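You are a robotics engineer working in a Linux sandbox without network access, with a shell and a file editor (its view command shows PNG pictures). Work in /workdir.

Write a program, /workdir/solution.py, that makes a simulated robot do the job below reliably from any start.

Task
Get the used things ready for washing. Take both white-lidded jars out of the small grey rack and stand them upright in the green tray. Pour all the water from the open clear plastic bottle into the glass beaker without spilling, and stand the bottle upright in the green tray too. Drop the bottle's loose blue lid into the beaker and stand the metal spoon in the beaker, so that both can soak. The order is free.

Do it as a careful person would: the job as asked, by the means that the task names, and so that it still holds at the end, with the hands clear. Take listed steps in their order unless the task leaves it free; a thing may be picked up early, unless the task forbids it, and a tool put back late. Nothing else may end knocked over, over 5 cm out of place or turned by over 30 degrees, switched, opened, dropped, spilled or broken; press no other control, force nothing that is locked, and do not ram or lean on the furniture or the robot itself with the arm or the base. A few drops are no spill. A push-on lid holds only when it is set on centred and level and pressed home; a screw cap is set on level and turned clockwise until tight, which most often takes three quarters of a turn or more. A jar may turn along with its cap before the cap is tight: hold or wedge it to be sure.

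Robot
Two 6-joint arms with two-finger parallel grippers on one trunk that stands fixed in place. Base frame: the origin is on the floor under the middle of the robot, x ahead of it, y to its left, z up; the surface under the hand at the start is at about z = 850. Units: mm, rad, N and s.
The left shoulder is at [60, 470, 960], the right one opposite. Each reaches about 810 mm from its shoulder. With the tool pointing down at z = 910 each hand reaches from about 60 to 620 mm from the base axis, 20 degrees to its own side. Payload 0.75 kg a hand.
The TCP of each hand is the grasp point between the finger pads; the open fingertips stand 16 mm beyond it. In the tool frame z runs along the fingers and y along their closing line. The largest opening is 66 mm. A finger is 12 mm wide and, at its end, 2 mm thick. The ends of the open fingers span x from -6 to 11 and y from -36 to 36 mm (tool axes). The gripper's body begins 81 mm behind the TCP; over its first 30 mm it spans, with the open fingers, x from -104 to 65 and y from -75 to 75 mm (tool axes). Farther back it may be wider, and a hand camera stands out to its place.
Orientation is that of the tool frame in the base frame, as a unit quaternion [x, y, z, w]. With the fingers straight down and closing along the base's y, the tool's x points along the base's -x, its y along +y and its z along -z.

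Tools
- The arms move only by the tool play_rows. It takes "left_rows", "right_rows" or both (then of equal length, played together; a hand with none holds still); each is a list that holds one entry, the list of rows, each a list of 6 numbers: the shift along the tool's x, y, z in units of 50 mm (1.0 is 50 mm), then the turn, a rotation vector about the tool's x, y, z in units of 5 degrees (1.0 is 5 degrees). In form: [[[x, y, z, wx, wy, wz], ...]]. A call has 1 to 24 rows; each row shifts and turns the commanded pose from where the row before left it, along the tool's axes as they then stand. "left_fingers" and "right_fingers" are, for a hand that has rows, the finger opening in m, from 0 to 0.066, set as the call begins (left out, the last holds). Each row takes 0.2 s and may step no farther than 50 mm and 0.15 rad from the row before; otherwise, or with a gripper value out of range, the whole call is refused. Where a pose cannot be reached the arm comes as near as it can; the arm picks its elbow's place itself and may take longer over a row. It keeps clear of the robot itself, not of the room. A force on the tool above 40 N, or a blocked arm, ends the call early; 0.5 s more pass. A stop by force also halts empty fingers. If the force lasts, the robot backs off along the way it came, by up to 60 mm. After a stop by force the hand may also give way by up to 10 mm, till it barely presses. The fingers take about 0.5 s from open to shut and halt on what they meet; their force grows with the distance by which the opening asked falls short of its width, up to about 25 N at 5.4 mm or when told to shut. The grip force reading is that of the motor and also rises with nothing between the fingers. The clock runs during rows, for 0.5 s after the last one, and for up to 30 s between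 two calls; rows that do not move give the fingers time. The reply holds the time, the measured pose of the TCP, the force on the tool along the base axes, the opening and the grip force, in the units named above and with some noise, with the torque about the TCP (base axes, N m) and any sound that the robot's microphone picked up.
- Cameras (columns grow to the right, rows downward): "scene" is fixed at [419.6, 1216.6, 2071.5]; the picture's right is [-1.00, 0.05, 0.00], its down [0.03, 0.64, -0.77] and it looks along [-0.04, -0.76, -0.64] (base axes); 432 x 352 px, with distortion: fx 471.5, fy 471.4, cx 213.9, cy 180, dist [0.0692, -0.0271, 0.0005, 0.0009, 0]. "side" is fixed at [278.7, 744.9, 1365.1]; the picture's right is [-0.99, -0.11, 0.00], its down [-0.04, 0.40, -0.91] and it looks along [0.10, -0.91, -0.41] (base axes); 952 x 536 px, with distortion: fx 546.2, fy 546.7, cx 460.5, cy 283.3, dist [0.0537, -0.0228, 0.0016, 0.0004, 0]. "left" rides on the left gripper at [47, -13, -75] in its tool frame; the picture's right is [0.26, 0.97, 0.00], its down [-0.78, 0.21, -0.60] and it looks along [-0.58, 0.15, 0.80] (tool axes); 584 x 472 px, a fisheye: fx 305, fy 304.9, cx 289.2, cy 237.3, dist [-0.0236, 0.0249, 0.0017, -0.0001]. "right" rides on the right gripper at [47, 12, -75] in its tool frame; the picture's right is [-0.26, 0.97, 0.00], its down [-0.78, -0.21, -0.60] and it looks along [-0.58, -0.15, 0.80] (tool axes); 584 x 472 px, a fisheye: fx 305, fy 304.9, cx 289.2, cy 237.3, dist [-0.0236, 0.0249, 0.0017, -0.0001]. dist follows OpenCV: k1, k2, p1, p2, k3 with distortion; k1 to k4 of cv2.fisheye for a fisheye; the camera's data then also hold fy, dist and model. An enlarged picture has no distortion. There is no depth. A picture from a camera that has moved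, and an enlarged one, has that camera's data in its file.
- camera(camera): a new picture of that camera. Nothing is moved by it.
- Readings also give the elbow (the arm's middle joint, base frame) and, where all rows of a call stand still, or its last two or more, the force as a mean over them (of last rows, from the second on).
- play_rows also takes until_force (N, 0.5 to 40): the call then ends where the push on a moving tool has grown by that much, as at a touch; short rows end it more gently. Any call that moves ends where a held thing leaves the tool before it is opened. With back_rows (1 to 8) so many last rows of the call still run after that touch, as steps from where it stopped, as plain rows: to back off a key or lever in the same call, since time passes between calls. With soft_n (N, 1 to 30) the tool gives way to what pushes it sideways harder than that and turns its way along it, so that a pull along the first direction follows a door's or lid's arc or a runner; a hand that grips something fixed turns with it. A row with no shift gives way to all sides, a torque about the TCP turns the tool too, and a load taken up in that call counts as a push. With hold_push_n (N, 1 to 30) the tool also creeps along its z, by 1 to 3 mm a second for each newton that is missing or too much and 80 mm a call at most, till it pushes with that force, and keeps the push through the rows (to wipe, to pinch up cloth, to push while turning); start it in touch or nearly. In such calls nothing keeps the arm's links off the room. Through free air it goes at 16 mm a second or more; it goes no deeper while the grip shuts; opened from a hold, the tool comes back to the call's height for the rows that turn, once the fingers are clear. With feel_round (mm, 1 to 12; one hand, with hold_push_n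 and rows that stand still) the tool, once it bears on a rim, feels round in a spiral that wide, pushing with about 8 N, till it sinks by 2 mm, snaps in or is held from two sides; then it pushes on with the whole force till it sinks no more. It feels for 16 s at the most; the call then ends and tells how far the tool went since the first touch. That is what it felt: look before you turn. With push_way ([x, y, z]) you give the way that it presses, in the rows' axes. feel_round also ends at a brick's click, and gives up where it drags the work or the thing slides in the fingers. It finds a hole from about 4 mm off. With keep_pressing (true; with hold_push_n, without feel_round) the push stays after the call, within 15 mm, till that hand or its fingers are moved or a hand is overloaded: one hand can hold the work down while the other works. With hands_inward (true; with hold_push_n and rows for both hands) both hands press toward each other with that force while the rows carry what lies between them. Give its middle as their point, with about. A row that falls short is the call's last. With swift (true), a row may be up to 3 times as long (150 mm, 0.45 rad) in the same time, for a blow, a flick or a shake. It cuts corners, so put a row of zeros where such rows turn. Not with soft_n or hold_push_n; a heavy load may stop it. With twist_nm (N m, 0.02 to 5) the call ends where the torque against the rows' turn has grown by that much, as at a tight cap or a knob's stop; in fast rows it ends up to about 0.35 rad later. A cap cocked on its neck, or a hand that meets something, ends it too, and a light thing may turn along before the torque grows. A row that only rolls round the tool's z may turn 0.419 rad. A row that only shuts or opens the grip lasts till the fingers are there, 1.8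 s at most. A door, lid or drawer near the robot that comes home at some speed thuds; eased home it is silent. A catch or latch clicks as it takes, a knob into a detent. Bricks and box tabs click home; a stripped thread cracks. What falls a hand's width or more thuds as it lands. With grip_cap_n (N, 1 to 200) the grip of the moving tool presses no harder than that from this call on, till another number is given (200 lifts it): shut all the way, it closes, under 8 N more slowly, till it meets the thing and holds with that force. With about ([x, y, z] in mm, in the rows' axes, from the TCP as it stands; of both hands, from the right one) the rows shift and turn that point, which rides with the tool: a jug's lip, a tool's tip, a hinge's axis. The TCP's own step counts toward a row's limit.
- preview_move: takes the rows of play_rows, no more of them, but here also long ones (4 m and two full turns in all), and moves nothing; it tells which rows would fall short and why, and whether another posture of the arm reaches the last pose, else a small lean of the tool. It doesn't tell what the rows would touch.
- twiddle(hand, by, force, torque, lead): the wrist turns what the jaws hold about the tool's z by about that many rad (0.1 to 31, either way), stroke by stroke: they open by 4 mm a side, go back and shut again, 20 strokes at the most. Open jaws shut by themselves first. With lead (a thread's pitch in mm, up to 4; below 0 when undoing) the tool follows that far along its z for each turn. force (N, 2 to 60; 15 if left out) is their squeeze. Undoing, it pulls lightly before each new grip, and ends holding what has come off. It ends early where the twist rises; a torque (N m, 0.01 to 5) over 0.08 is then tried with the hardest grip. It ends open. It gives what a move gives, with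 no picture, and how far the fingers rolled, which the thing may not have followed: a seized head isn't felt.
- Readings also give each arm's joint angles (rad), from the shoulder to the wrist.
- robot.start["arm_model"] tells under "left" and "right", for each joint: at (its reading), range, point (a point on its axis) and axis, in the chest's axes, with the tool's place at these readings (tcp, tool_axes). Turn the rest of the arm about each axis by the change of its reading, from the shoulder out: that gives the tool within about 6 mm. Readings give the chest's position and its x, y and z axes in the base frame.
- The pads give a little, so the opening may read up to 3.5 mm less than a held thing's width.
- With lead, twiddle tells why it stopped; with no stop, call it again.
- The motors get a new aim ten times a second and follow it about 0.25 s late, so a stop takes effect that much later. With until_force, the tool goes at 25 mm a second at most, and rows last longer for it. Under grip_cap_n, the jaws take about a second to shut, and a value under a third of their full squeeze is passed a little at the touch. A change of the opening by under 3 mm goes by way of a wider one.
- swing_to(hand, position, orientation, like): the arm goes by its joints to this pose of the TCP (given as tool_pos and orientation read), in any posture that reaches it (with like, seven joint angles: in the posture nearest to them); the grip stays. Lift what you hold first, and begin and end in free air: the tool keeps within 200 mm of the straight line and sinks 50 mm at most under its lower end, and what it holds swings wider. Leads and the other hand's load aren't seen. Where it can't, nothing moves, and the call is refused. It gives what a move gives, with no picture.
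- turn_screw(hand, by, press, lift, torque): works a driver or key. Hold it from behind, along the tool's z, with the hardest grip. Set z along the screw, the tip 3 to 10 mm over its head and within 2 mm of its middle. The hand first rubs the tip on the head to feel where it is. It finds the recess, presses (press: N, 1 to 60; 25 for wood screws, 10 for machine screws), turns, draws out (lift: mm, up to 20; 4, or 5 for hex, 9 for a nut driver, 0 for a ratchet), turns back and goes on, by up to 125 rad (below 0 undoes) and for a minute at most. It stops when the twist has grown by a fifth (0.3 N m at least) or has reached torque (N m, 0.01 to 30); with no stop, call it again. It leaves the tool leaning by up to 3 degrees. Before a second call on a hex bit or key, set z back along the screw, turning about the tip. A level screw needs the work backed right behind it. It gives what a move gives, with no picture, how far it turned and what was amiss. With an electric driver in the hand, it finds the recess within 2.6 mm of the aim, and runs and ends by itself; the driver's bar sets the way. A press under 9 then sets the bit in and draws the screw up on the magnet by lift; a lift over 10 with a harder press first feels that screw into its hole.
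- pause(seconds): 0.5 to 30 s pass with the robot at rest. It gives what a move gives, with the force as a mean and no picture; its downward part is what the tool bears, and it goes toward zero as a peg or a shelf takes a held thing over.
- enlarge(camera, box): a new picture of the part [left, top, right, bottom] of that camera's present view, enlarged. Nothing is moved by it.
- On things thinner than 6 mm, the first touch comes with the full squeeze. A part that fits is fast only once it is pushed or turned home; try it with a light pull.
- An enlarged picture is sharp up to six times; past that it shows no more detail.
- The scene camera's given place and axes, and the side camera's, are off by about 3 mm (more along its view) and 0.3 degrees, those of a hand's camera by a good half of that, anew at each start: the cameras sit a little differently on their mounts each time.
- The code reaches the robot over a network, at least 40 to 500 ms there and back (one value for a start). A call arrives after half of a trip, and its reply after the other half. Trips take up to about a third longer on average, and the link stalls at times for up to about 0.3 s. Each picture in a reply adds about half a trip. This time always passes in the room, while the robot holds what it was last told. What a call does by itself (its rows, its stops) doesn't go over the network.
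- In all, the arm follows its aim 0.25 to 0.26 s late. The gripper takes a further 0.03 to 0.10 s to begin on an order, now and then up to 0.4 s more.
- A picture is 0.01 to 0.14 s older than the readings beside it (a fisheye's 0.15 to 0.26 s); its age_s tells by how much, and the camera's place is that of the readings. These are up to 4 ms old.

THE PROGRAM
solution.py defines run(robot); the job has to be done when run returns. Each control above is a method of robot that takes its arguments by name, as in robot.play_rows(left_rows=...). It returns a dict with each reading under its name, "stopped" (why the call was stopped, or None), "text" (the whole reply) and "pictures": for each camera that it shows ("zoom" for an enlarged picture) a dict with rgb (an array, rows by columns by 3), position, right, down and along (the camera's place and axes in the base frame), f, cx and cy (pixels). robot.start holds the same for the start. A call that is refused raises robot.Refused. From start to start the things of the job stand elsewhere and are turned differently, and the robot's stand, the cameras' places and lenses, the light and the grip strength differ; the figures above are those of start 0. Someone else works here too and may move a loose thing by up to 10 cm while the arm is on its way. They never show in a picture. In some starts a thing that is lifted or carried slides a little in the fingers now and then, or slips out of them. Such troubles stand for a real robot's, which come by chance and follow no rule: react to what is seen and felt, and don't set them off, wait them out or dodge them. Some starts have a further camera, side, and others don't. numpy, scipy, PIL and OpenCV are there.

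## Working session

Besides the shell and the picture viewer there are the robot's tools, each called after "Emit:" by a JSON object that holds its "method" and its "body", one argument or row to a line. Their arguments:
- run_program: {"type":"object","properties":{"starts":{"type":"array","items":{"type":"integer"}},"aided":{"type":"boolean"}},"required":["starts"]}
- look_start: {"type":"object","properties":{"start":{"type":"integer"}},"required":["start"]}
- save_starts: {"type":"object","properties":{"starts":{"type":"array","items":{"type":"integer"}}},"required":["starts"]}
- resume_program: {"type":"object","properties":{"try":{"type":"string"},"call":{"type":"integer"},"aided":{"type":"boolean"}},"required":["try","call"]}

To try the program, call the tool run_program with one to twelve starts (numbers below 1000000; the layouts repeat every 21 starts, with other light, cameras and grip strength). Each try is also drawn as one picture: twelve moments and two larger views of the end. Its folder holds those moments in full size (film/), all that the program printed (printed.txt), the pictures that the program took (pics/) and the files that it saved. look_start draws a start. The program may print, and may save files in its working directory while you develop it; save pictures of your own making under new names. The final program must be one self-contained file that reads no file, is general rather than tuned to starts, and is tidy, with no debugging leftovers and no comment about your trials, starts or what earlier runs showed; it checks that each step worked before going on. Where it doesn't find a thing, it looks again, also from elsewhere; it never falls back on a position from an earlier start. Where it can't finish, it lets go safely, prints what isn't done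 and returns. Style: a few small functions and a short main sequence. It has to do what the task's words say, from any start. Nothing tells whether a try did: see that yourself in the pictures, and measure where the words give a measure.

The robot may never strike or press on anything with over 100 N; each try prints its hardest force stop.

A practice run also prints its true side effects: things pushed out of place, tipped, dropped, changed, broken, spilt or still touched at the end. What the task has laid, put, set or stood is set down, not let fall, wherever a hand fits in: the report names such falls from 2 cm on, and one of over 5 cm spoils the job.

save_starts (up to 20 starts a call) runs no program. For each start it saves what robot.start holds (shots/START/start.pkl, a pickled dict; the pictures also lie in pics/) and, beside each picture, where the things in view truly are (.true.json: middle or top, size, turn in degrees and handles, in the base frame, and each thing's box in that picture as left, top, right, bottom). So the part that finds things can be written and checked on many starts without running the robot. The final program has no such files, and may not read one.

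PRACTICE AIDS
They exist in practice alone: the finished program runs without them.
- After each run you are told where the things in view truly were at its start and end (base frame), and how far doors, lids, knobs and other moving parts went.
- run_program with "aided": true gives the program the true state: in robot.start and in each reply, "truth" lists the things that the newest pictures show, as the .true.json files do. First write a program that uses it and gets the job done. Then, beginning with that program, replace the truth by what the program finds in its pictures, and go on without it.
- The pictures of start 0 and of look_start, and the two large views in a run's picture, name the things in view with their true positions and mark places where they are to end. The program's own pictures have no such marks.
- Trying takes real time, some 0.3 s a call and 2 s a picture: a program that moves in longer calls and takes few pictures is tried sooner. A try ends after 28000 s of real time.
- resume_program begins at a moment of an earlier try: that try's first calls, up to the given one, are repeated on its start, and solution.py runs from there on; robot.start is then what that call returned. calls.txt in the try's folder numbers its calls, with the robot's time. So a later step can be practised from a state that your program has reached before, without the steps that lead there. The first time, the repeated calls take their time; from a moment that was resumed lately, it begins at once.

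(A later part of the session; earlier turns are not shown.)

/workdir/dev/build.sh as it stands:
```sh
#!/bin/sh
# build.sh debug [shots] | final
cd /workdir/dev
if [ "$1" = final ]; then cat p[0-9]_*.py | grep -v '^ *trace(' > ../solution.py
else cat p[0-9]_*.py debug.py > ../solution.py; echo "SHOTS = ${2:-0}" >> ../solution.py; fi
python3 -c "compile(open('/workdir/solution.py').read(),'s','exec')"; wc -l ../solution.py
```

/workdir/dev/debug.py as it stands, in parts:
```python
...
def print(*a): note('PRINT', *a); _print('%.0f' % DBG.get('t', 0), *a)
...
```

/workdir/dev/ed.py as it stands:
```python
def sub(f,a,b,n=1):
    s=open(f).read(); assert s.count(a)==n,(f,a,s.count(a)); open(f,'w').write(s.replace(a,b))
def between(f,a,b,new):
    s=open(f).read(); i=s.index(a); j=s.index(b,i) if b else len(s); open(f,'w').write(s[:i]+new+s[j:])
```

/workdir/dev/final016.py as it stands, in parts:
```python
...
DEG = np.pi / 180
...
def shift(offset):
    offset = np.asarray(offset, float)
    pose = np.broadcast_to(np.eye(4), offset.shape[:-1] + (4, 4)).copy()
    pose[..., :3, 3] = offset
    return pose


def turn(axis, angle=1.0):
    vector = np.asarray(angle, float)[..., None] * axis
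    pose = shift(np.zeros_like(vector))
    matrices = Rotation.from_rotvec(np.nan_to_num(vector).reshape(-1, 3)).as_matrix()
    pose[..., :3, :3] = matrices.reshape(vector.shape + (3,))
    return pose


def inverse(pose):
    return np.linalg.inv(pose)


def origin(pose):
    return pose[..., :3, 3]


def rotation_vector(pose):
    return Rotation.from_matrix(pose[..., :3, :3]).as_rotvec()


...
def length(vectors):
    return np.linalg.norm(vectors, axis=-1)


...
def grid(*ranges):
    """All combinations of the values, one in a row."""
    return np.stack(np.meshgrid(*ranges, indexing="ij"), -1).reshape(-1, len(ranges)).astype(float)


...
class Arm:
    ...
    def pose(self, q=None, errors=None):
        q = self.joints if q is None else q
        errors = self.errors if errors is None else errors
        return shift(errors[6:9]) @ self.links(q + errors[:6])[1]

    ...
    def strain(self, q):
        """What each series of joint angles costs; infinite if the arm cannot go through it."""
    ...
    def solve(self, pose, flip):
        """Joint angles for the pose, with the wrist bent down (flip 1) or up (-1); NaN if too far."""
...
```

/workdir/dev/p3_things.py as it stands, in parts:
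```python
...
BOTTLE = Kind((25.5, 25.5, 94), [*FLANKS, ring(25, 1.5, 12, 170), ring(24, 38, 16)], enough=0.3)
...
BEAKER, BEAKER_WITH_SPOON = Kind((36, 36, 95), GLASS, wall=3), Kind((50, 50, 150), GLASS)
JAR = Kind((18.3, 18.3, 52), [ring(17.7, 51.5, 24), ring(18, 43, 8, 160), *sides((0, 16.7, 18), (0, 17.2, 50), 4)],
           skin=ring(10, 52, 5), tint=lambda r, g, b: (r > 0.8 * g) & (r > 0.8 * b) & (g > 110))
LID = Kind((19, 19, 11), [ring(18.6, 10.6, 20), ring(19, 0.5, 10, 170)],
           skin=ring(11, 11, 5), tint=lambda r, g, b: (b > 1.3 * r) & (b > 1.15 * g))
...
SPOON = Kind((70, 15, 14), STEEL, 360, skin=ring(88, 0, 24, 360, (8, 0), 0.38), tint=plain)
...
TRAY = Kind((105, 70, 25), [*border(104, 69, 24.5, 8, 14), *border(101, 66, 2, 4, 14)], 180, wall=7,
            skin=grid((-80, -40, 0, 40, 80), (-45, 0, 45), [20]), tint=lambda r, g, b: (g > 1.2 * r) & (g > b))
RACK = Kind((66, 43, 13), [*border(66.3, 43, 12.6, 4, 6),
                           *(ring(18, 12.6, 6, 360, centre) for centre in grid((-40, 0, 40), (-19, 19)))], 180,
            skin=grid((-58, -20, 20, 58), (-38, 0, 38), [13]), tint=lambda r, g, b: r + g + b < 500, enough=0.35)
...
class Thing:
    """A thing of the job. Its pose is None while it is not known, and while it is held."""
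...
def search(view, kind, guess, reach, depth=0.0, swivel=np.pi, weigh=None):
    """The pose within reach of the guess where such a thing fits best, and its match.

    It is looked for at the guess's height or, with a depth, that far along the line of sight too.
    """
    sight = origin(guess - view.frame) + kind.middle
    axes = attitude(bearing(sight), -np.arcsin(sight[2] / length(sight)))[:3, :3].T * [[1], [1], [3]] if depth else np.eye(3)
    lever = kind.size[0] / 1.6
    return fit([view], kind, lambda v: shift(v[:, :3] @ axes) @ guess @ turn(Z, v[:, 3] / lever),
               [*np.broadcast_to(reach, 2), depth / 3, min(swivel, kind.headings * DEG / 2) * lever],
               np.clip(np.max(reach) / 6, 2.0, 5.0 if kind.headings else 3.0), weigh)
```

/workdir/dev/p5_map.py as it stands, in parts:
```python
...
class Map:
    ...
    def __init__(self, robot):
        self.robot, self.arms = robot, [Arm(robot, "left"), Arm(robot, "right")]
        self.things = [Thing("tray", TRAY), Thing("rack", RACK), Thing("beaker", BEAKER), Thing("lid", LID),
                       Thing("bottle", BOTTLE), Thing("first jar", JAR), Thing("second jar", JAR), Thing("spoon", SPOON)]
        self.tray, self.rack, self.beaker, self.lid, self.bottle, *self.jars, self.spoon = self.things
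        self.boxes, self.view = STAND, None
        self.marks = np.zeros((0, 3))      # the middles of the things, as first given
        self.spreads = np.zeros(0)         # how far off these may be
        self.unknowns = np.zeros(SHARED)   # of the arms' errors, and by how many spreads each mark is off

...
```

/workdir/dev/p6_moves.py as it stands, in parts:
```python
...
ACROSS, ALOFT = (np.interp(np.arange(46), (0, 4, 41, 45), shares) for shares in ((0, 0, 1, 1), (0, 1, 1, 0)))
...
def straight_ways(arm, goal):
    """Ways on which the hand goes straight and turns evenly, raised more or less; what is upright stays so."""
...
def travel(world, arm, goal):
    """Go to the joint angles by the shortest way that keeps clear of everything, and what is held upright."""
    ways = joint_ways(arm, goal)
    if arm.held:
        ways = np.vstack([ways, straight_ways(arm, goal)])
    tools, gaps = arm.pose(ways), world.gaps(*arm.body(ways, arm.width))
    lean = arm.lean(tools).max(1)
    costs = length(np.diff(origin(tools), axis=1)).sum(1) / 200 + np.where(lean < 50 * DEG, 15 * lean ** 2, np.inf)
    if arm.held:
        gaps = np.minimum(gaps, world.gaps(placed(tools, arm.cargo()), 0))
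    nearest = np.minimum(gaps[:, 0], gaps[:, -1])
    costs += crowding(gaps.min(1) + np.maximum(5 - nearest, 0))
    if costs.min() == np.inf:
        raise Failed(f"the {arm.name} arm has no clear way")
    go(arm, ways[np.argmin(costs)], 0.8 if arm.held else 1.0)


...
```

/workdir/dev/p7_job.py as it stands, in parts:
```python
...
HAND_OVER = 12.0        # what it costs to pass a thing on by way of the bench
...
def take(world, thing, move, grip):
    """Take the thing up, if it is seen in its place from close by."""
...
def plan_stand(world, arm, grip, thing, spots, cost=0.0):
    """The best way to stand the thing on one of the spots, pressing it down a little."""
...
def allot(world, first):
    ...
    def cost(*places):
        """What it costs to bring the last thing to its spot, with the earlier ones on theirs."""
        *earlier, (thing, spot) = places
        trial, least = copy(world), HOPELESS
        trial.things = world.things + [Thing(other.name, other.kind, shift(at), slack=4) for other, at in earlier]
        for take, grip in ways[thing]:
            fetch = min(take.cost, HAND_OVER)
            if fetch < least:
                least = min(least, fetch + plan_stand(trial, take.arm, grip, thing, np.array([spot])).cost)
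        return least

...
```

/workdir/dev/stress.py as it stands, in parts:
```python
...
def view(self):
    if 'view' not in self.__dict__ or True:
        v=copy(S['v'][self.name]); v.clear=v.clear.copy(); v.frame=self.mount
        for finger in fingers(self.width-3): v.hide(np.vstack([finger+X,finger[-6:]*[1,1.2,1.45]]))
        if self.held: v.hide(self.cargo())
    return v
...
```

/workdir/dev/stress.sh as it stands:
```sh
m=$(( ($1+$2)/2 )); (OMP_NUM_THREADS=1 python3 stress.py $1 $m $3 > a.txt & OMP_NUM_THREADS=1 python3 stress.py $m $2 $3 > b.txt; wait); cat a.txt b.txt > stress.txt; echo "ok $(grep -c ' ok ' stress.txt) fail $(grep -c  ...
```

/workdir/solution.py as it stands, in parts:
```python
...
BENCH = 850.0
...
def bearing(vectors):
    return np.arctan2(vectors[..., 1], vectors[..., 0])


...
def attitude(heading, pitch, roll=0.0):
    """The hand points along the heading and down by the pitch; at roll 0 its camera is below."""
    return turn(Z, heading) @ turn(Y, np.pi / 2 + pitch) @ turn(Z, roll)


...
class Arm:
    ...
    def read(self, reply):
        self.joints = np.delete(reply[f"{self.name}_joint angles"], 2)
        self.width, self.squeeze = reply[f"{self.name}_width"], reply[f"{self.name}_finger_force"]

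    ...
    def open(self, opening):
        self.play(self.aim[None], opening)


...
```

```bash
cd /workdir/dev && python3 - <<'E'
from ed import *
sub('p7_job.py','''        for take, grip in ways[thing]:
            fetch = min(take.cost, HAND_OVER)
            if fetch < least:
                least = min(least, fetch + plan_stand(trial, take.arm, grip, thing, np.array([spot])).cost)''','''        for move, grip in ways[thing]:
            fetch = min(move.cost, HAND_OVER)
            if fetch < least:
                least = min(least, fetch + plan_stand(trial, move.arm, grip, thing, np.array([spot])).cost)''')
E
sh stress.sh 100 160 wild; cut -c1-250 stress.txt | awk '{print}' | sed 's/a[0-9]*\/[0-9]* //g' | cut -c1-220
```

```text
ok 60 fail 0
123 L18 ok a11/141 bot:r moved bottle to [ 591. -214.] a11/141 bot:r a10/155 bot:r p0.7/14 g76 a11/157 bot:r t4 a7/55 fir:l t3 a2/15 sec:l t2 lid:l spo:r elbow 0.74 bot[h155 l29 d850] fir[h68 l1 d351] sec[h69 l0 d304] gap -8 18s Trouble: the right arm has no clear way
100 L16 ok bot:r p0.7/14 g113 bot:r t3 fir:l t3 sec:l t2 lid:l spo:r elbow 0.80 bot[h45 l0 d220] fir[h57 l1 d309] sec[h53 l0 d231] gap 23 16s 
101 L17 ok bot:r p0.9/14 g71 bot:r t3 fir:l t4 sec:r t3 lid:r moved lid to [372.  99.] lid:r spo:r elbow 0.82 bot[h45 l0 d168] fir[h94 l0 d411] sec[h69 l0 d318] gap 25 12s 
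102 L18 ok bot:r p0.6/14 g108 bot:r t4 fir:l t3 sec:l t2 lid:l moved lid to [262. 185.] lid:l spo:r elbow 0.74 bot[h367 l41 d1122] fir[h68 l1 d350] sec[h49 l2 d270] gap 21 15s 
103 L19 ok bot:r moved tray to [ 579. -127.] p0.6/19 g55 bot:r t2 fir:l t5 sec:r t2 lid:l spo:r elbow 0.85 bot[h90 l0 d298] fir[h94 l0 d471] sec[h95 l2 d436] gap 22 14s 
104 L20 ok bot:r p0.6/19 g31 bot:r t2 fir:l t4 sec:r t1 lid:r spo:r elbow 0.91 bot[h90 l0 d314] fir[h55 l2 d319] sec[h69 l0 d282] gap 23 17s 
105 L0 ok bot:r p0.6/14 g71 bot:r t4 fir:l t4 sec:l t2 lid:l moved lid to [413. 123.] lid:l spo:r elbow 0.87 bot[h45 l0 d94] fir[h49 l0 d375] sec[h53 l1 d278] gap 21 16s 
106 L1 ok bot:r moved tray to [ 589. -161.] p0.6/19 g20 bot:r t3 fir:l t12 fir:r t5 sec:l t12 sec:r t4 lid:l spo:r elbow 0.73 bot[h45 l0 d211] fir[h136 l4 d925] sec[h63 l6 d786] gap 20 19s 
107 L2 ok bot:r moved bottle to [ 463. -140.] bot:l p0.9/19 g124 bot:l t2 fir:l t5 sec:l t1 lid:l spo:r elbow 0.78 bot[h45 l0 d187] fir[h58 l4 d350] sec[h57 l0 d283] gap 23 34s 
108 L3 ok bot:r moved bottle to [493. -84.] bot:l p0.5/14 g56 bot:l t4 fir:l t3 sec:l t6 lid:r spo:r elbow 0.64 bot[h45 l0 d124] fir[h54 l0 d233] sec[h69 l0 d295] gap 16 26s 
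109 L4 ok bot:r moved tray to [561. 120.] p0.6/19 g45 bot:r t4 fir:l t2 sec:l t1 lid:l spo:r elbow 0.82 bot[h45 l0 d210] fir[h52 l2 d284] sec[h49 l0 d232] gap 21 12s 
110 L5 ok bot:r p0.7/14 g77 bot:r t6 fir:l t3 sec:l t2 lid:r spo:r elbow 0.70 bot[h45 l0 d120] fir[h56 l2 d347] sec[h53 l0 d253] gap 22 13s 
111 L6 ok bot:r p0.5/19 g38 bot:r t2 fir:l t3 sec:l t2 lid:l moved lid to [378.  69.] lid:l spo:r elbow 0.78 bot[h90 l0 d352] fir[h49 l0 d379] sec[h54 l1 d278] gap 21 13s 
112 L7 ok bot:r moved bottle to [ 549. -250.] bot:r p0.5/19 g42 bot:r t3 fir:l t3 sec:r t4 lid:r spo:r elbow 0.83 bot[h45 l0 d179] fir[h94 l0 d419] sec[h69 l0 d334] gap 26 17s 
113 L8 ok bot:r p0.7/14 g58 bot:r t4 fir:l t2 sec:l t1 lid:l moved lid to [346. 113.] lid:r spo:r elbow 0.65 bot[h45 l0 d213] fir[h58 l0 d302] sec[h51 l0 d233] gap 22 17s 
114 L9 ok bot:l moved bottle to [ 502. -137.] bot:r p0.9/14 g124 bot:r t7 fir:l t2 sec:l t2 lid:l spo:r elbow 0.77 bot[h45 l0 d182] fir[h59 l1 d316] sec[h54 l0 d234] gap 23 24s 
115 L10 ok bot:r moved tray to [569. -49.] p0.6/19 g100 bot:r t2 fir:l t5 sec:r t1 lid:r spo:r elbow 0.85 bot[h45 l0 d153] fir[h69 l0 d371] sec[h69 l0 d289] gap 25 14s 
116 L11 ok bot:r moved bottle to [ 502. -332.] bot:r p0.5/19 g33 bot:r t2 fir:l t6 sec:r t2 lid:r spo:r elbow 0.76 bot[h65 l0 d203] fir[h94 l0 d419] sec[h128 l4 d519] gap 24 32s 
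117 L12 ok bot:r moved bottle to [ 585. -342.] bot:r p0.5/18 g120 bot:r t12 bot:l t2 fir:l t2 sec:l t1 lid:r spo:r elbow 0.88 bot[h155 l0 d433] fir[h61 l2 d280] sec[h69 l0 d255] gap -18 33s 
118 L13 ok bot:r p0.7/14 g23 bot:r t4 fir:l t5 sec:l t3 lid:r moved lid to [273.  50.] lid:r spo:r elbow 0.74 bot[h45 l0 d102] fir[h94 l0 d451] sec[h69 l0 d337] gap 22 14s 
119 L14 ok bot:r p0.6/14 g152 bot:r t5 fir:l t4 sec:l t2 lid:l moved lid to [288. 112.] lid:r spo:r elbow 0.78 bot[h45 l0 d202] fir[h49 l0 d348] sec[h52 l0 d287] gap 21 12s 
120 L15 ok bot:r p0.7/13 g28 bot:r t5 fir:l t3 sec:l t2 lid:l moved lid to [277.  84.] lid:l spo:r elbow 0.86 bot[h45 l0 d178] fir[h58 l2 d355] sec[h69 l0 d302] gap 25 13s 
121 L16 ok bot:r p0.6/19 g99 bot:r t4 fir:l t3 sec:l t2 lid:l moved lid to [310. 103.] lid:l spo:r elbow 0.80 bot[h45 l0 d214] fir[h57 l1 d309] sec[h53 l1 d230] gap 23 18s 
122 L17 ok bot:r moved beaker to [393. -45.] p0.8/14 g68 bot:r t10 fir:l t4 sec:r t3 lid:l spo:r elbow 0.69 bot[h255 l30 d1695] fir[h94 l0 d392] sec[h94 l0 d391] gap 26 11s 
123 L18 ok bot:r moved bottle to [ 591. -214.] bot:r bot:r p0.7/14 g76 bot:r t4 fir:l t3 sec:l t2 lid:l spo:r elbow 0.74 bot[h155 l29 d850] fir[h68 l1 d351] sec[h69 l0 d304] gap -8 18s Trouble: the right ar
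124 L19 ok bot:r p0.5/19 g53 bot:r t1 fir:l t4 sec:r t5 lid:r spo:r elbow 0.85 bot[h90 l0 d297] fir[h214 l14 d624] sec[h94 l2 d413] gap 24 14s 
125 L20 ok bot:r p0.5/19 g31 bot:r t2 fir:l t4 sec:r t1 lid:r moved lid to [282. -32.] lid:r spo:r elbow 0.92 bot[h90 l0 d317] fir[h56 l2 d319] sec[h69 l0 d279] gap 23 17s 
126 L0 ok bot:r p0.7/14 g71 bot:r t3 fir:l t4 sec:l t2 lid:l moved lid to [296.  64.] lid:l spo:r elbow 0.87 bot[h45 l0 d95] fir[h49 l0 d378] sec[h54 l1 d281] gap 21 17s 
127 L1 ok bot:r moved tray to [635. -97.] p0.5/19 g20 bot:r t2 fir:l t12 fir:r t7 sec:l t12 sec:l t21 lid:l spo:r elbow 0.64 bot[h45 l0 d208] fir[h120 l4 d906] sec[h137 l8 d910] gap 20 20s 
128 L2 ok bot:r moved tray to [626.  63.] p1.1/15 g39 bot:r t12 bot:r t3 fir:l t4 sec:l t3 lid:l spo:r elbow 0.85 bot[h45 l0 d177] fir[h49 l0 d398] sec[h94 l0 d386] gap 21 23s 
129 L3 ok bot:r moved tray to [559.  79.] p0.7/19 g137 bot:r t10 fir:l t4 sec:l t1 lid:r spo:r elbow 0.64 bot[h45 l0 d153] fir[h69 l0 d309] sec[h51 l0 d209] gap 22 23s 
130 L4 ok bot:r moved tray to [554.  97.] p0.5/19 g47 bot:r t3 fir:l t2 sec:l t1 lid:l spo:r elbow 0.93 bot[h45 l0 d209] fir[h52 l2 d279] sec[h49 l0 d217] gap 22 14s 
131 L5 ok bot:r p0.6/14 g78 bot:r t10 fir:l t2 sec:l t1 lid:r moved lid to [290. 144.] lid:r spo:r elbow 0.70 bot[h45 l0 d117] fir[h55 l2 d346] sec[h55 l0 d259] gap 23 14s 
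132 L6 ok bot:r moved beaker to [354. -99.] p0.5/19 g31 bot:r t2 fir:l t5 sec:l t1 lid:r spo:r elbow 0.78 bot[h174 l21 d634] fir[h69 l0 d399] sec[h69 l0 d312] gap 25 12s 
133 L7 ok bot:r p0.5/19 g61 bot:r t5 fir:l t3 sec:r t2 lid:r spo:r elbow 0.94 bot[h45 l0 d166] fir[h94 l0 d421] sec[h57 l6 d372] gap 22 13s 
134 L8 ok bot:r p0.6/14 g60 bot:r t3 fir:l t2 sec:l t1 lid:l spo:r elbow 0.65 bot[h45 l0 d215] fir[h54 l1 d303] sec[h51 l0 d232] gap 22 15s 
135 L9 ok bot:l p0.8/14 g70 bot:l t3 fir:l t2 sec:l t1 lid:l moved lid to [406. 126.] lid:l spo:r elbow 0.81 bot[h45 l0 d213] fir[h61 l1 d292] sec[h54 l0 d256] gap 25 17s 
136 L10 ok bot:r p0.5/19 g97 bot:r t2 fir:l t3 sec:l t1 lid:r spo:r elbow 0.89 bot[h45 l0 d153] fir[h52 l2 d307] sec[h51 l0 d213] gap 22 16s 
137 L11 ok bot:r p0.5/19 g36 bot:r t2 fir:l t6 sec:r t2 lid:r moved lid to [400. -40.] lid:r spo:r elbow 0.80 bot[h65 l0 d250] fir[h94 l0 d417] sec[h55 l3 d437] gap 23 25s 
138 L12 ok bot:r p0.5/19 g118 bot:r t12 bot:l t3 fir:l t2 sec:l t1 lid:r spo:r elbow 0.90 bot[h90 l0 d250] fir[h59 l1 d278] sec[h69 l0 d255] gap 23 27s 
139 L13 ok bot:r p0.6/19 g36 bot:r t3 fir:l t5 sec:l t3 lid:r moved lid to [311. 171.] lid:l spo:r elbow 0.74 bot[h45 l0 d97] fir[h94 l0 d451] sec[h69 l0 d339] gap 22 15s 
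140 L14 ok bot:r p0.6/14 g152 bot:r t5 fir:l t4 sec:l t2 lid:l spo:r elbow 0.78 bot[h45 l0 d199] fir[h49 l0 d346] sec[h52 l0 d289] gap 21 11s 
141 L15 ok bot:r p0.9/13 g40 bot:r t6 fir:l t4 sec:l t2 lid:l moved lid to [255. 176.] lid:l spo:r elbow 0.87 bot[h45 l0 d166] fir[h53 l8 d353] sec[h69 l0 d300] gap 22 13s 
142 L16 ok bot:r moved bottle to [ 497. -176.] bot:r p0.7/14 g114 bot:r t3 fir:l t3 sec:l t2 lid:l spo:r elbow 0.80 bot[h45 l0 d173] fir[h58 l1 d310] sec[h54 l1 d229] gap 22 19s 
143 L17 ok bot:r moved beaker to [ 336. -212.] p0.6/14 g31 bot:r t4 fir:l t4 sec:r t3 lid:r spo:r elbow 0.85 bot[h137 l29 d430] fir[h94 l0 d413] sec[h69 l0 d319] gap 26 10s 
144 L18 ok bot:r p0.6/14 g114 bot:r t4 fir:l t4 sec:l t2 lid:l moved lid to [256.  74.] lid:l spo:r elbow 0.74 bot[h366 l41 d1126] fir[h69 l0 d381] sec[h69 l0 d303] gap 19 13s 
145 L19 ok bot:r moved tray to [ 524. -116.] p0.6/19 g56 bot:r t2 fir:l t5 sec:r t5 lid:l spo:r elbow 0.84 bot[h65 l0 d250] fir[h94 l0 d462] sec[h95 l2 d436] gap 22 13s 
146 L20 ok bot:r moved beaker to [412. -56.] p0.8/19 g31 bot:r t3 fir:l t6 sec:l t2 lid:r spo:r elbow 1.00 bot[h259 l21 d1826] fir[h69 l0 d373] sec[h51 l1 d225] gap 22 17s 
147 L0 ok bot:r moved bottle to [ 503. -122.] bot:r p0.6/14 g72 bot:r t4 fir:l t3 sec:l t2 lid:l spo:r elbow 0.87 bot[h45 l0 d149] fir[h54 l5 d376] sec[h53 l1 d275] gap 22 20s 
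148 L1 ok bot:r moved bottle to [ 557. -282.] bot:r p0.5/19 g20 bot:r t2 fir:l t7 sec:l t7 lid:l spo:r elbow 0.73 bot[h45 l0 d269] fir[h94 l0 d455] sec[h69 l0 d286] gap 20 20s 
149 L2 ok bot:r p1.4/15 g37 bot:r t12 bot:l t2 fir:l t4 sec:l t1 lid:l moved lid to [311. 234.] lid:l spo:r elbow 0.88 bot[h45 l0 d177] fir[h63 l1 d352] sec[h57 l0 d280] gap 23 24s 
150 L3 ok bot:r moved tray to [592.  69.] p0.6/14 g94 bot:r t3 fir:l t2 sec:l t2 lid:r spo:r elbow 0.64 bot[h45 l0 d150] fir[h54 l2 d335] sec[h69 l0 d280] gap 25 15s 
151 L4 ok bot:r p0.6/19 g46 bot:r t2 fir:l t3 sec:l t2 lid:l spo:r elbow 0.94 bot[h45 l0 d209] fir[h55 l3 d344] sec[h69 l0 d282] gap 25 13s 
152 L5 ok bot:r moved tray to [605.  24.] p0.7/14 g78 bot:r t4 fir:l t5 sec:l t2 lid:r spo:r elbow 0.70 bot[h45 l0 d118] fir[h69 l0 d395] sec[h69 l0 d309] gap 24 12s 
153 L6 ok bot:r moved tray to [604.  83.] p0.5/19 g37 bot:r t8 fir:l t3 sec:l t1 lid:l spo:r elbow 0.66 bot[h65 l0 d304] fir[h49 l0 d342] sec[h52 l0 d257] gap 21 12s 
154 L7 ok bot:r p0.5/19 g60 bot:r t4 fir:l t3 sec:r t2 lid:r moved lid to [259.  75.] lid:r spo:r elbow 0.95 bot[h45 l0 d166] fir[h94 l0 d421] sec[h56 l6 d369] gap 22 14s 
155 L8 ok bot:r moved bottle to [ 635. -216.] bot:r p0.7/14 g57 bot:r t4 fir:l t2 sec:l t1 lid:l spo:r elbow 0.65 bot[h385 l48 d1075] fir[h54 l1 d302] sec[h51 l0 d231] gap 22 19s 
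156 L9 ok bot:l moved beaker to [423.  55.] p0.7/14 g21 bot:l t4 fir:l t1 sec:l t1 lid:l spo:r elbow 0.89 bot[h328 l31 d2168] fir[h61 l2 d291] sec[h55 l0 d259] gap 25 18s 
157 L10 ok bot:r moved bottle to [ 546. -293.] bot:r p0.5/19 g97 bot:r t2 fir:l t2 sec:l t1 lid:r spo:r elbow 0.89 bot[h120 l0 d318] fir[h60 l1 d304] sec[h51 l0 d208] gap 22 22s 
158 L11 ok bot:r p0.5/19 g25 bot:r t2 fir:l t8 sec:r t2 lid:r moved lid to [276.  58.] lid:r spo:r elbow 0.71 bot[h65 l0 d245] fir[h94 l0 d412] sec[h125 l4 d513] gap 24 22s 
159 L12 ok bot:r moved beaker to [531. -51.] p1.1/19 g88 bot:r t12 bot:l t3 fir:l t2 sec:l t1 lid:r spo:r elbow 0.88 bot[h259 l21 d1948] fir[h61 l2 d282] sec[h69 l0 d258] gap 26 26s 
```

```bash
cd /workdir/dev && python3 - <<'E'
from ed import *
between('p6_moves.py','def straight_ways(','def travel(','''def straight_ways(arm, goal):
    """Ways on which the hand goes straight and turns evenly, raised and pitched down more or less."""
    start, end = arm.pose(), arm.pose(goal)
    poses = (shift(origin(start) + np.outer(ACROSS, origin(end - start)))
             @ turn(rotation_vector(end @ inverse(start)), ACROSS) @ shift(-origin(start)) @ start)
    rise, pitch = grid((0, 20, 45, 75, 110), (0, 22 * DEG)).T[..., None] * ALOFT
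    ways = arm.solve(shift(rise[..., None] * Z) @ poses @ turn(Y, pitch), np.sign(goal[4]))
    return ways[(arm.strain(ways) < 6) & (length(ways[:, 0] - arm.joints) < 0.01)]


''')
E
for s in 102 144 155 123 18 6 19 2; do OMP_NUM_THREADS=1 python3 stress.py $s $((s+1)) $( [ $s -gt 99 ] && echo wild) | sed 's/a[0-9]*\/[0-9]* //g' | cut -c1-260; done
```

```text
102 L18 ok bot:r p0.6/14 g108 bot:r t4 fir:l t3 sec:l t2 lid:l moved lid to [262. 185.] lid:l spo:r elbow 0.74 bot[h49 l22 d269] fir[h68 l1 d350] sec[h49 l2 d270] gap 21 14s 
144 L18 ok bot:r p0.6/14 g114 bot:r t4 fir:l t4 sec:l t2 lid:l moved lid to [256.  74.] lid:l spo:r elbow 0.73 bot[h49 l22 d270] fir[h69 l0 d381] sec[h69 l0 d303] gap 19 14s 
155 L8 ok bot:r moved bottle to [ 635. -216.] bot:r p0.7/14 g57 bot:r t4 fir:l t2 sec:l t1 lid:l spo:r elbow 0.65 bot[h69 l22 d345] fir[h54 l1 d302] sec[h51 l0 d231] gap 22 18s 
123 L18 ok bot:r moved bottle to [ 591. -214.] bot:r bot:r p0.7/14 g76 bot:r t4 fir:l t3 sec:l t2 lid:l spo:r elbow 0.74 bot[h155 l29 d850] fir[h68 l1 d351] sec[h69 l0 d304] gap -8 18s Trouble: the right arm has no clear way
18 L18 ok bot:r p0.8/14 g143 bot:r t4 fir:l t3 sec:l t2 lid:l spo:r elbow 0.74 bot[h45 l0 d251] fir[h68 l1 d351] sec[h49 l2 d271] gap 21 12s 
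6 L6 ok bot:r p0.7/19 g34 bot:r t2 fir:l t4 sec:l t1 lid:l spo:r moved spoon to [ 377. -232.] spo:r elbow 0.78 bot[h120 l0 d428] fir[h136 l8 d538] sec[h54 l1 d276] gap 22 12s 
19 L19 ok bot:r p0.5/19 g55 bot:r t3 fir:l t5 sec:r t2 lid:r spo:r elbow 0.76 bot[h65 l0 d249] fir[h137 l7 d533] sec[h94 l0 d412] gap 24 13s 
2 L2 ok bot:l p0.8/14 g125 bot:l t4 fir:l t3 sec:l t1 lid:l spo:r elbow 0.64 bot[h45 l9 d231] fir[h51 l7 d355] sec[h59 l0 d280] gap 22 12s 
```

```bash
cd /workdir/dev && python3 - <<'E'
from ed import *
sub('p6_moves.py','0.8 if arm.held else 1.0','0.6 if arm.held else 1.0')
E
sh stress.sh 22 44; sed 's/a[0-9]*\/[0-9]* //g' stress.txt | grep -o -e '^[0-9]* L[0-9]*' -e 'bot\[.*gap [-0-9]*' | paste - - ; ./build.sh final; cp ../solution.py final017.py; python3 -m pyflakes ../solution.py 2>&1 | head; awk 'length>120' ../solution.py | wc -l
```

```text
ok 22 fail 0
22 L1	bot[h45 l0 d213] fir[h94 l0 d456] sec[h69 l0 d294] gap 20
23 L2	bot[h45 l0 d178] fir[h63 l1 d352] sec[h57 l1 d284] gap 23
24 L3	bot[h45 l0 d151] fir[h60 l1 d305] sec[h51 l0 d230] gap 22
25 L4	bot[h45 l0 d211] fir[h55 l3 d345] sec[h69 l0 d290] gap 25
26 L5	bot[h45 l0 d119] fir[h56 l2 d345] sec[h56 l0 d260] gap 23
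27 L6	bot[h65 l0 d296] fir[h69 l0 d407] sec[h69 l0 d315] gap 25
28 L7	bot[h45 l0 d167] fir[h94 l0 d419] sec[h69 l0 d340] gap 25
29 L8	bot[h45 l0 d217] fir[h54 l1 d306] sec[h51 l0 d236] gap 22
30 L9	bot[h45 l0 d213] fir[h63 l1 d295] sec[h55 l0 d260] gap 24
31 L10	bot[h45 l0 d154] fir[h60 l1 d309] sec[h51 l0 d213] gap 22
32 L11	bot[h65 l0 d253] fir[h94 l0 d417] sec[h55 l3 d441] gap 23
33 L12	bot[h90 l0 d248] fir[h59 l1 d283] sec[h69 l0 d264] gap 23
34 L13	bot[h45 l0 d106] fir[h94 l0 d454] sec[h69 l0 d346] gap 22
35 L14	bot[h45 l0 d203] fir[h49 l0 d345] sec[h52 l0 d287] gap 21
36 L15	bot[h45 l0 d166] fir[h54 l8 d355] sec[h69 l0 d305] gap 23
37 L16	bot[h45 l0 d214] fir[h57 l1 d311] sec[h54 l1 d233] gap 21
38 L17	bot[h45 l0 d168] fir[h94 l0 d412] sec[h69 l0 d328] gap 26
39 L18	bot[h49 l22 d266] fir[h68 l1 d353] sec[h58 l0 d271] gap 24
40 L19	bot[h90 l0 d297] fir[h159 l0 d581] sec[h94 l0 d410] gap 23
41 L20	bot[h90 l0 d314] fir[h54 l2 d319] sec[h69 l0 d284] gap 23
42 L0	bot[h45 l0 d97] fir[h49 l0 d377] sec[h54 l1 d279] gap 21
43 L1	bot[h45 l0 d211] fir[h94 l0 d455] sec[h69 l0 d291] gap 20
1288 ../solution.py
python3.13: No module named pyflakes
4
```

```bash
cd /workdir/dev && awk 'length>120 {print FILENAME": "FNR": "length": "$0}' p[0-9]_*.py | grep -v 'trace('; python3 - <<'E'
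import ast,re,collections
src=open('/workdir/solution.py').read(); t=ast.parse(src)
names=collections.Counter(n.id for n in ast.walk(t) if isinstance(n,ast.Name) and isinstance(n.ctx,ast.Load))
attrs=collections.Counter(n.attr for n in ast.walk(t) if isinstance(n,ast.Attribute) and isinstance(n.ctx,ast.Load))
for n in ast.walk(t):
    if isinstance(n,(ast.FunctionDef,ast.ClassDef)) and not names[n.name] and not attrs[n.name] and n.name!='__init__': print('unused def',n.name)
    if isinstance(n,ast.Name) and isinstance(n.ctx,ast.Store) and not names[n.id]: print('unused name',n.id,n.lineno)
    if isinstance(n,ast.alias) and not names[n.asname or n.name]: print('unused import',n.name)
    if isinstance(n,ast.Attribute) and isinstance(n.ctx,ast.Store) and not attrs[n.attr]: print('unused attr',n.attr)
E
free -m; ps aux --sort=-rss | head -5 | cut -c1-200; df -h /workdir | tail -1
```

```text
p3_things.py: 105: 121:     """The best pose and its match in all views, coarse to fine. poses_at makes poses of values within the spans (mm)."""
p3_things.py: 127: 125:     axes = attitude(bearing(sight), -np.arcsin(sight[2] / length(sight)))[:3, :3].T * [[1], [1], [3]] if depth else np.eye(3)
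p5_map.py: 20: 121:                        Thing("bottle", BOTTLE), Thing("first jar", JAR), Thing("second jar", JAR), Thing("spoon", SPOON)]
p5_map.py: 71: 121:         pose, score = search(view, thing.kind, shift([*centre[:2], BENCH + 2]), reach, weigh=partial(self.likely, thing))
unused def run
unused name _ 984
unused name _ 1257
unused name _ 531
               total        used        free      shared  buff/cache   available
Mem:            3984         377        3354          13         483        3606
Swap:              0           0           0
USER       PID %CPU %MEM    VSZ   RSS TTY      STAT START   TIME COMMAND
root         1  0.3  0.3  66224 14176 ?        S<Ll Dec23   2:20 /process_api --firecracker-init --addr 0.0.0.0:2024 --max-ws-buffer-size 32768 --block-local-connections --log-vsock-port 5002 --contro
agent     8819  0.0  0.1   7112  4212 ?        R    04:13   0:00 ps aux --sort=-rss
agent      444  0.0  0.0   6068  3564 ?        Ss   Dec23   0:00 bash /dev/fd/3
/dev/vda        252G  8.3G   73G  11% /
```

```bash
cd /workdir/dev && python3 - <<'E'
from ed import *
sub('p3_things.py','''"""The best pose and its match in all views, coarse to fine. poses_at makes poses of values within the spans (mm)."""''','''"""The best pose and its match in all views, coarse to fine. poses_at makes poses of values within the spans."""''')
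sub('p3_things.py','''    sight = origin(guess - view.frame) + kind.middle
    axes = attitude(bearing(sight), -np.arcsin(sight[2] / length(sight)))[:3, :3].T * [[1], [1], [3]] if depth else np.eye(3)
''','''    sight, axes = origin(guess - view.frame) + kind.middle, np.eye(3)
    if depth:
        axes = attitude(bearing(sight), -np.arcsin(sight[2] / length(sight)))[:3, :3].T * [[1], [1], [3]]
''')
sub('p5_map.py','''        self.things = [Thing("tray", TRAY), Thing("rack", RACK), Thing("beaker", BEAKER), Thing("lid", LID),
                       Thing("bottle", BOTTLE), Thing("first jar", JAR), Thing("second jar", JAR), Thing("spoon", SPOON)]
''','''        self.things = [Thing("tray", TRAY), Thing("rack", RACK), Thing("beaker", BEAKER),
                       Thing("lid", LID), Thing("bottle", BOTTLE), Thing("first jar", JAR),
                       Thing("second jar", JAR), Thing("spoon", SPOON)]
''')
sub('p5_map.py','''        pose, score = search(view, thing.kind, shift([*centre[:2], BENCH + 2]), reach, weigh=partial(self.likely, thing))
''','''        guess = shift([*centre[:2], BENCH + 2])
        pose, score = search(view, thing.kind, guess, reach, weigh=partial(self.likely, thing))
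''')
E
./build.sh final; cp ../solution.py final017.py; awk 'length>120' ../solution.py | wc -l; OMP_NUM_THREADS=1 python3 stress.py 5 6 | cut -c1-200; grep -c trace ../solution.py
```

```text
1291 ../solution.py
0
5 L5 ok a14/112 bot:r p0.6/14 g75 a13/112 bot:r t8 a5/45 fir:l t2 a1/15 sec:l t1 lid:r spo:r elbow 0.70 bot[h45 l0 d117] fir[h66 l1 d351] sec[h56 l0 d265] gap 23 12s 
0
```

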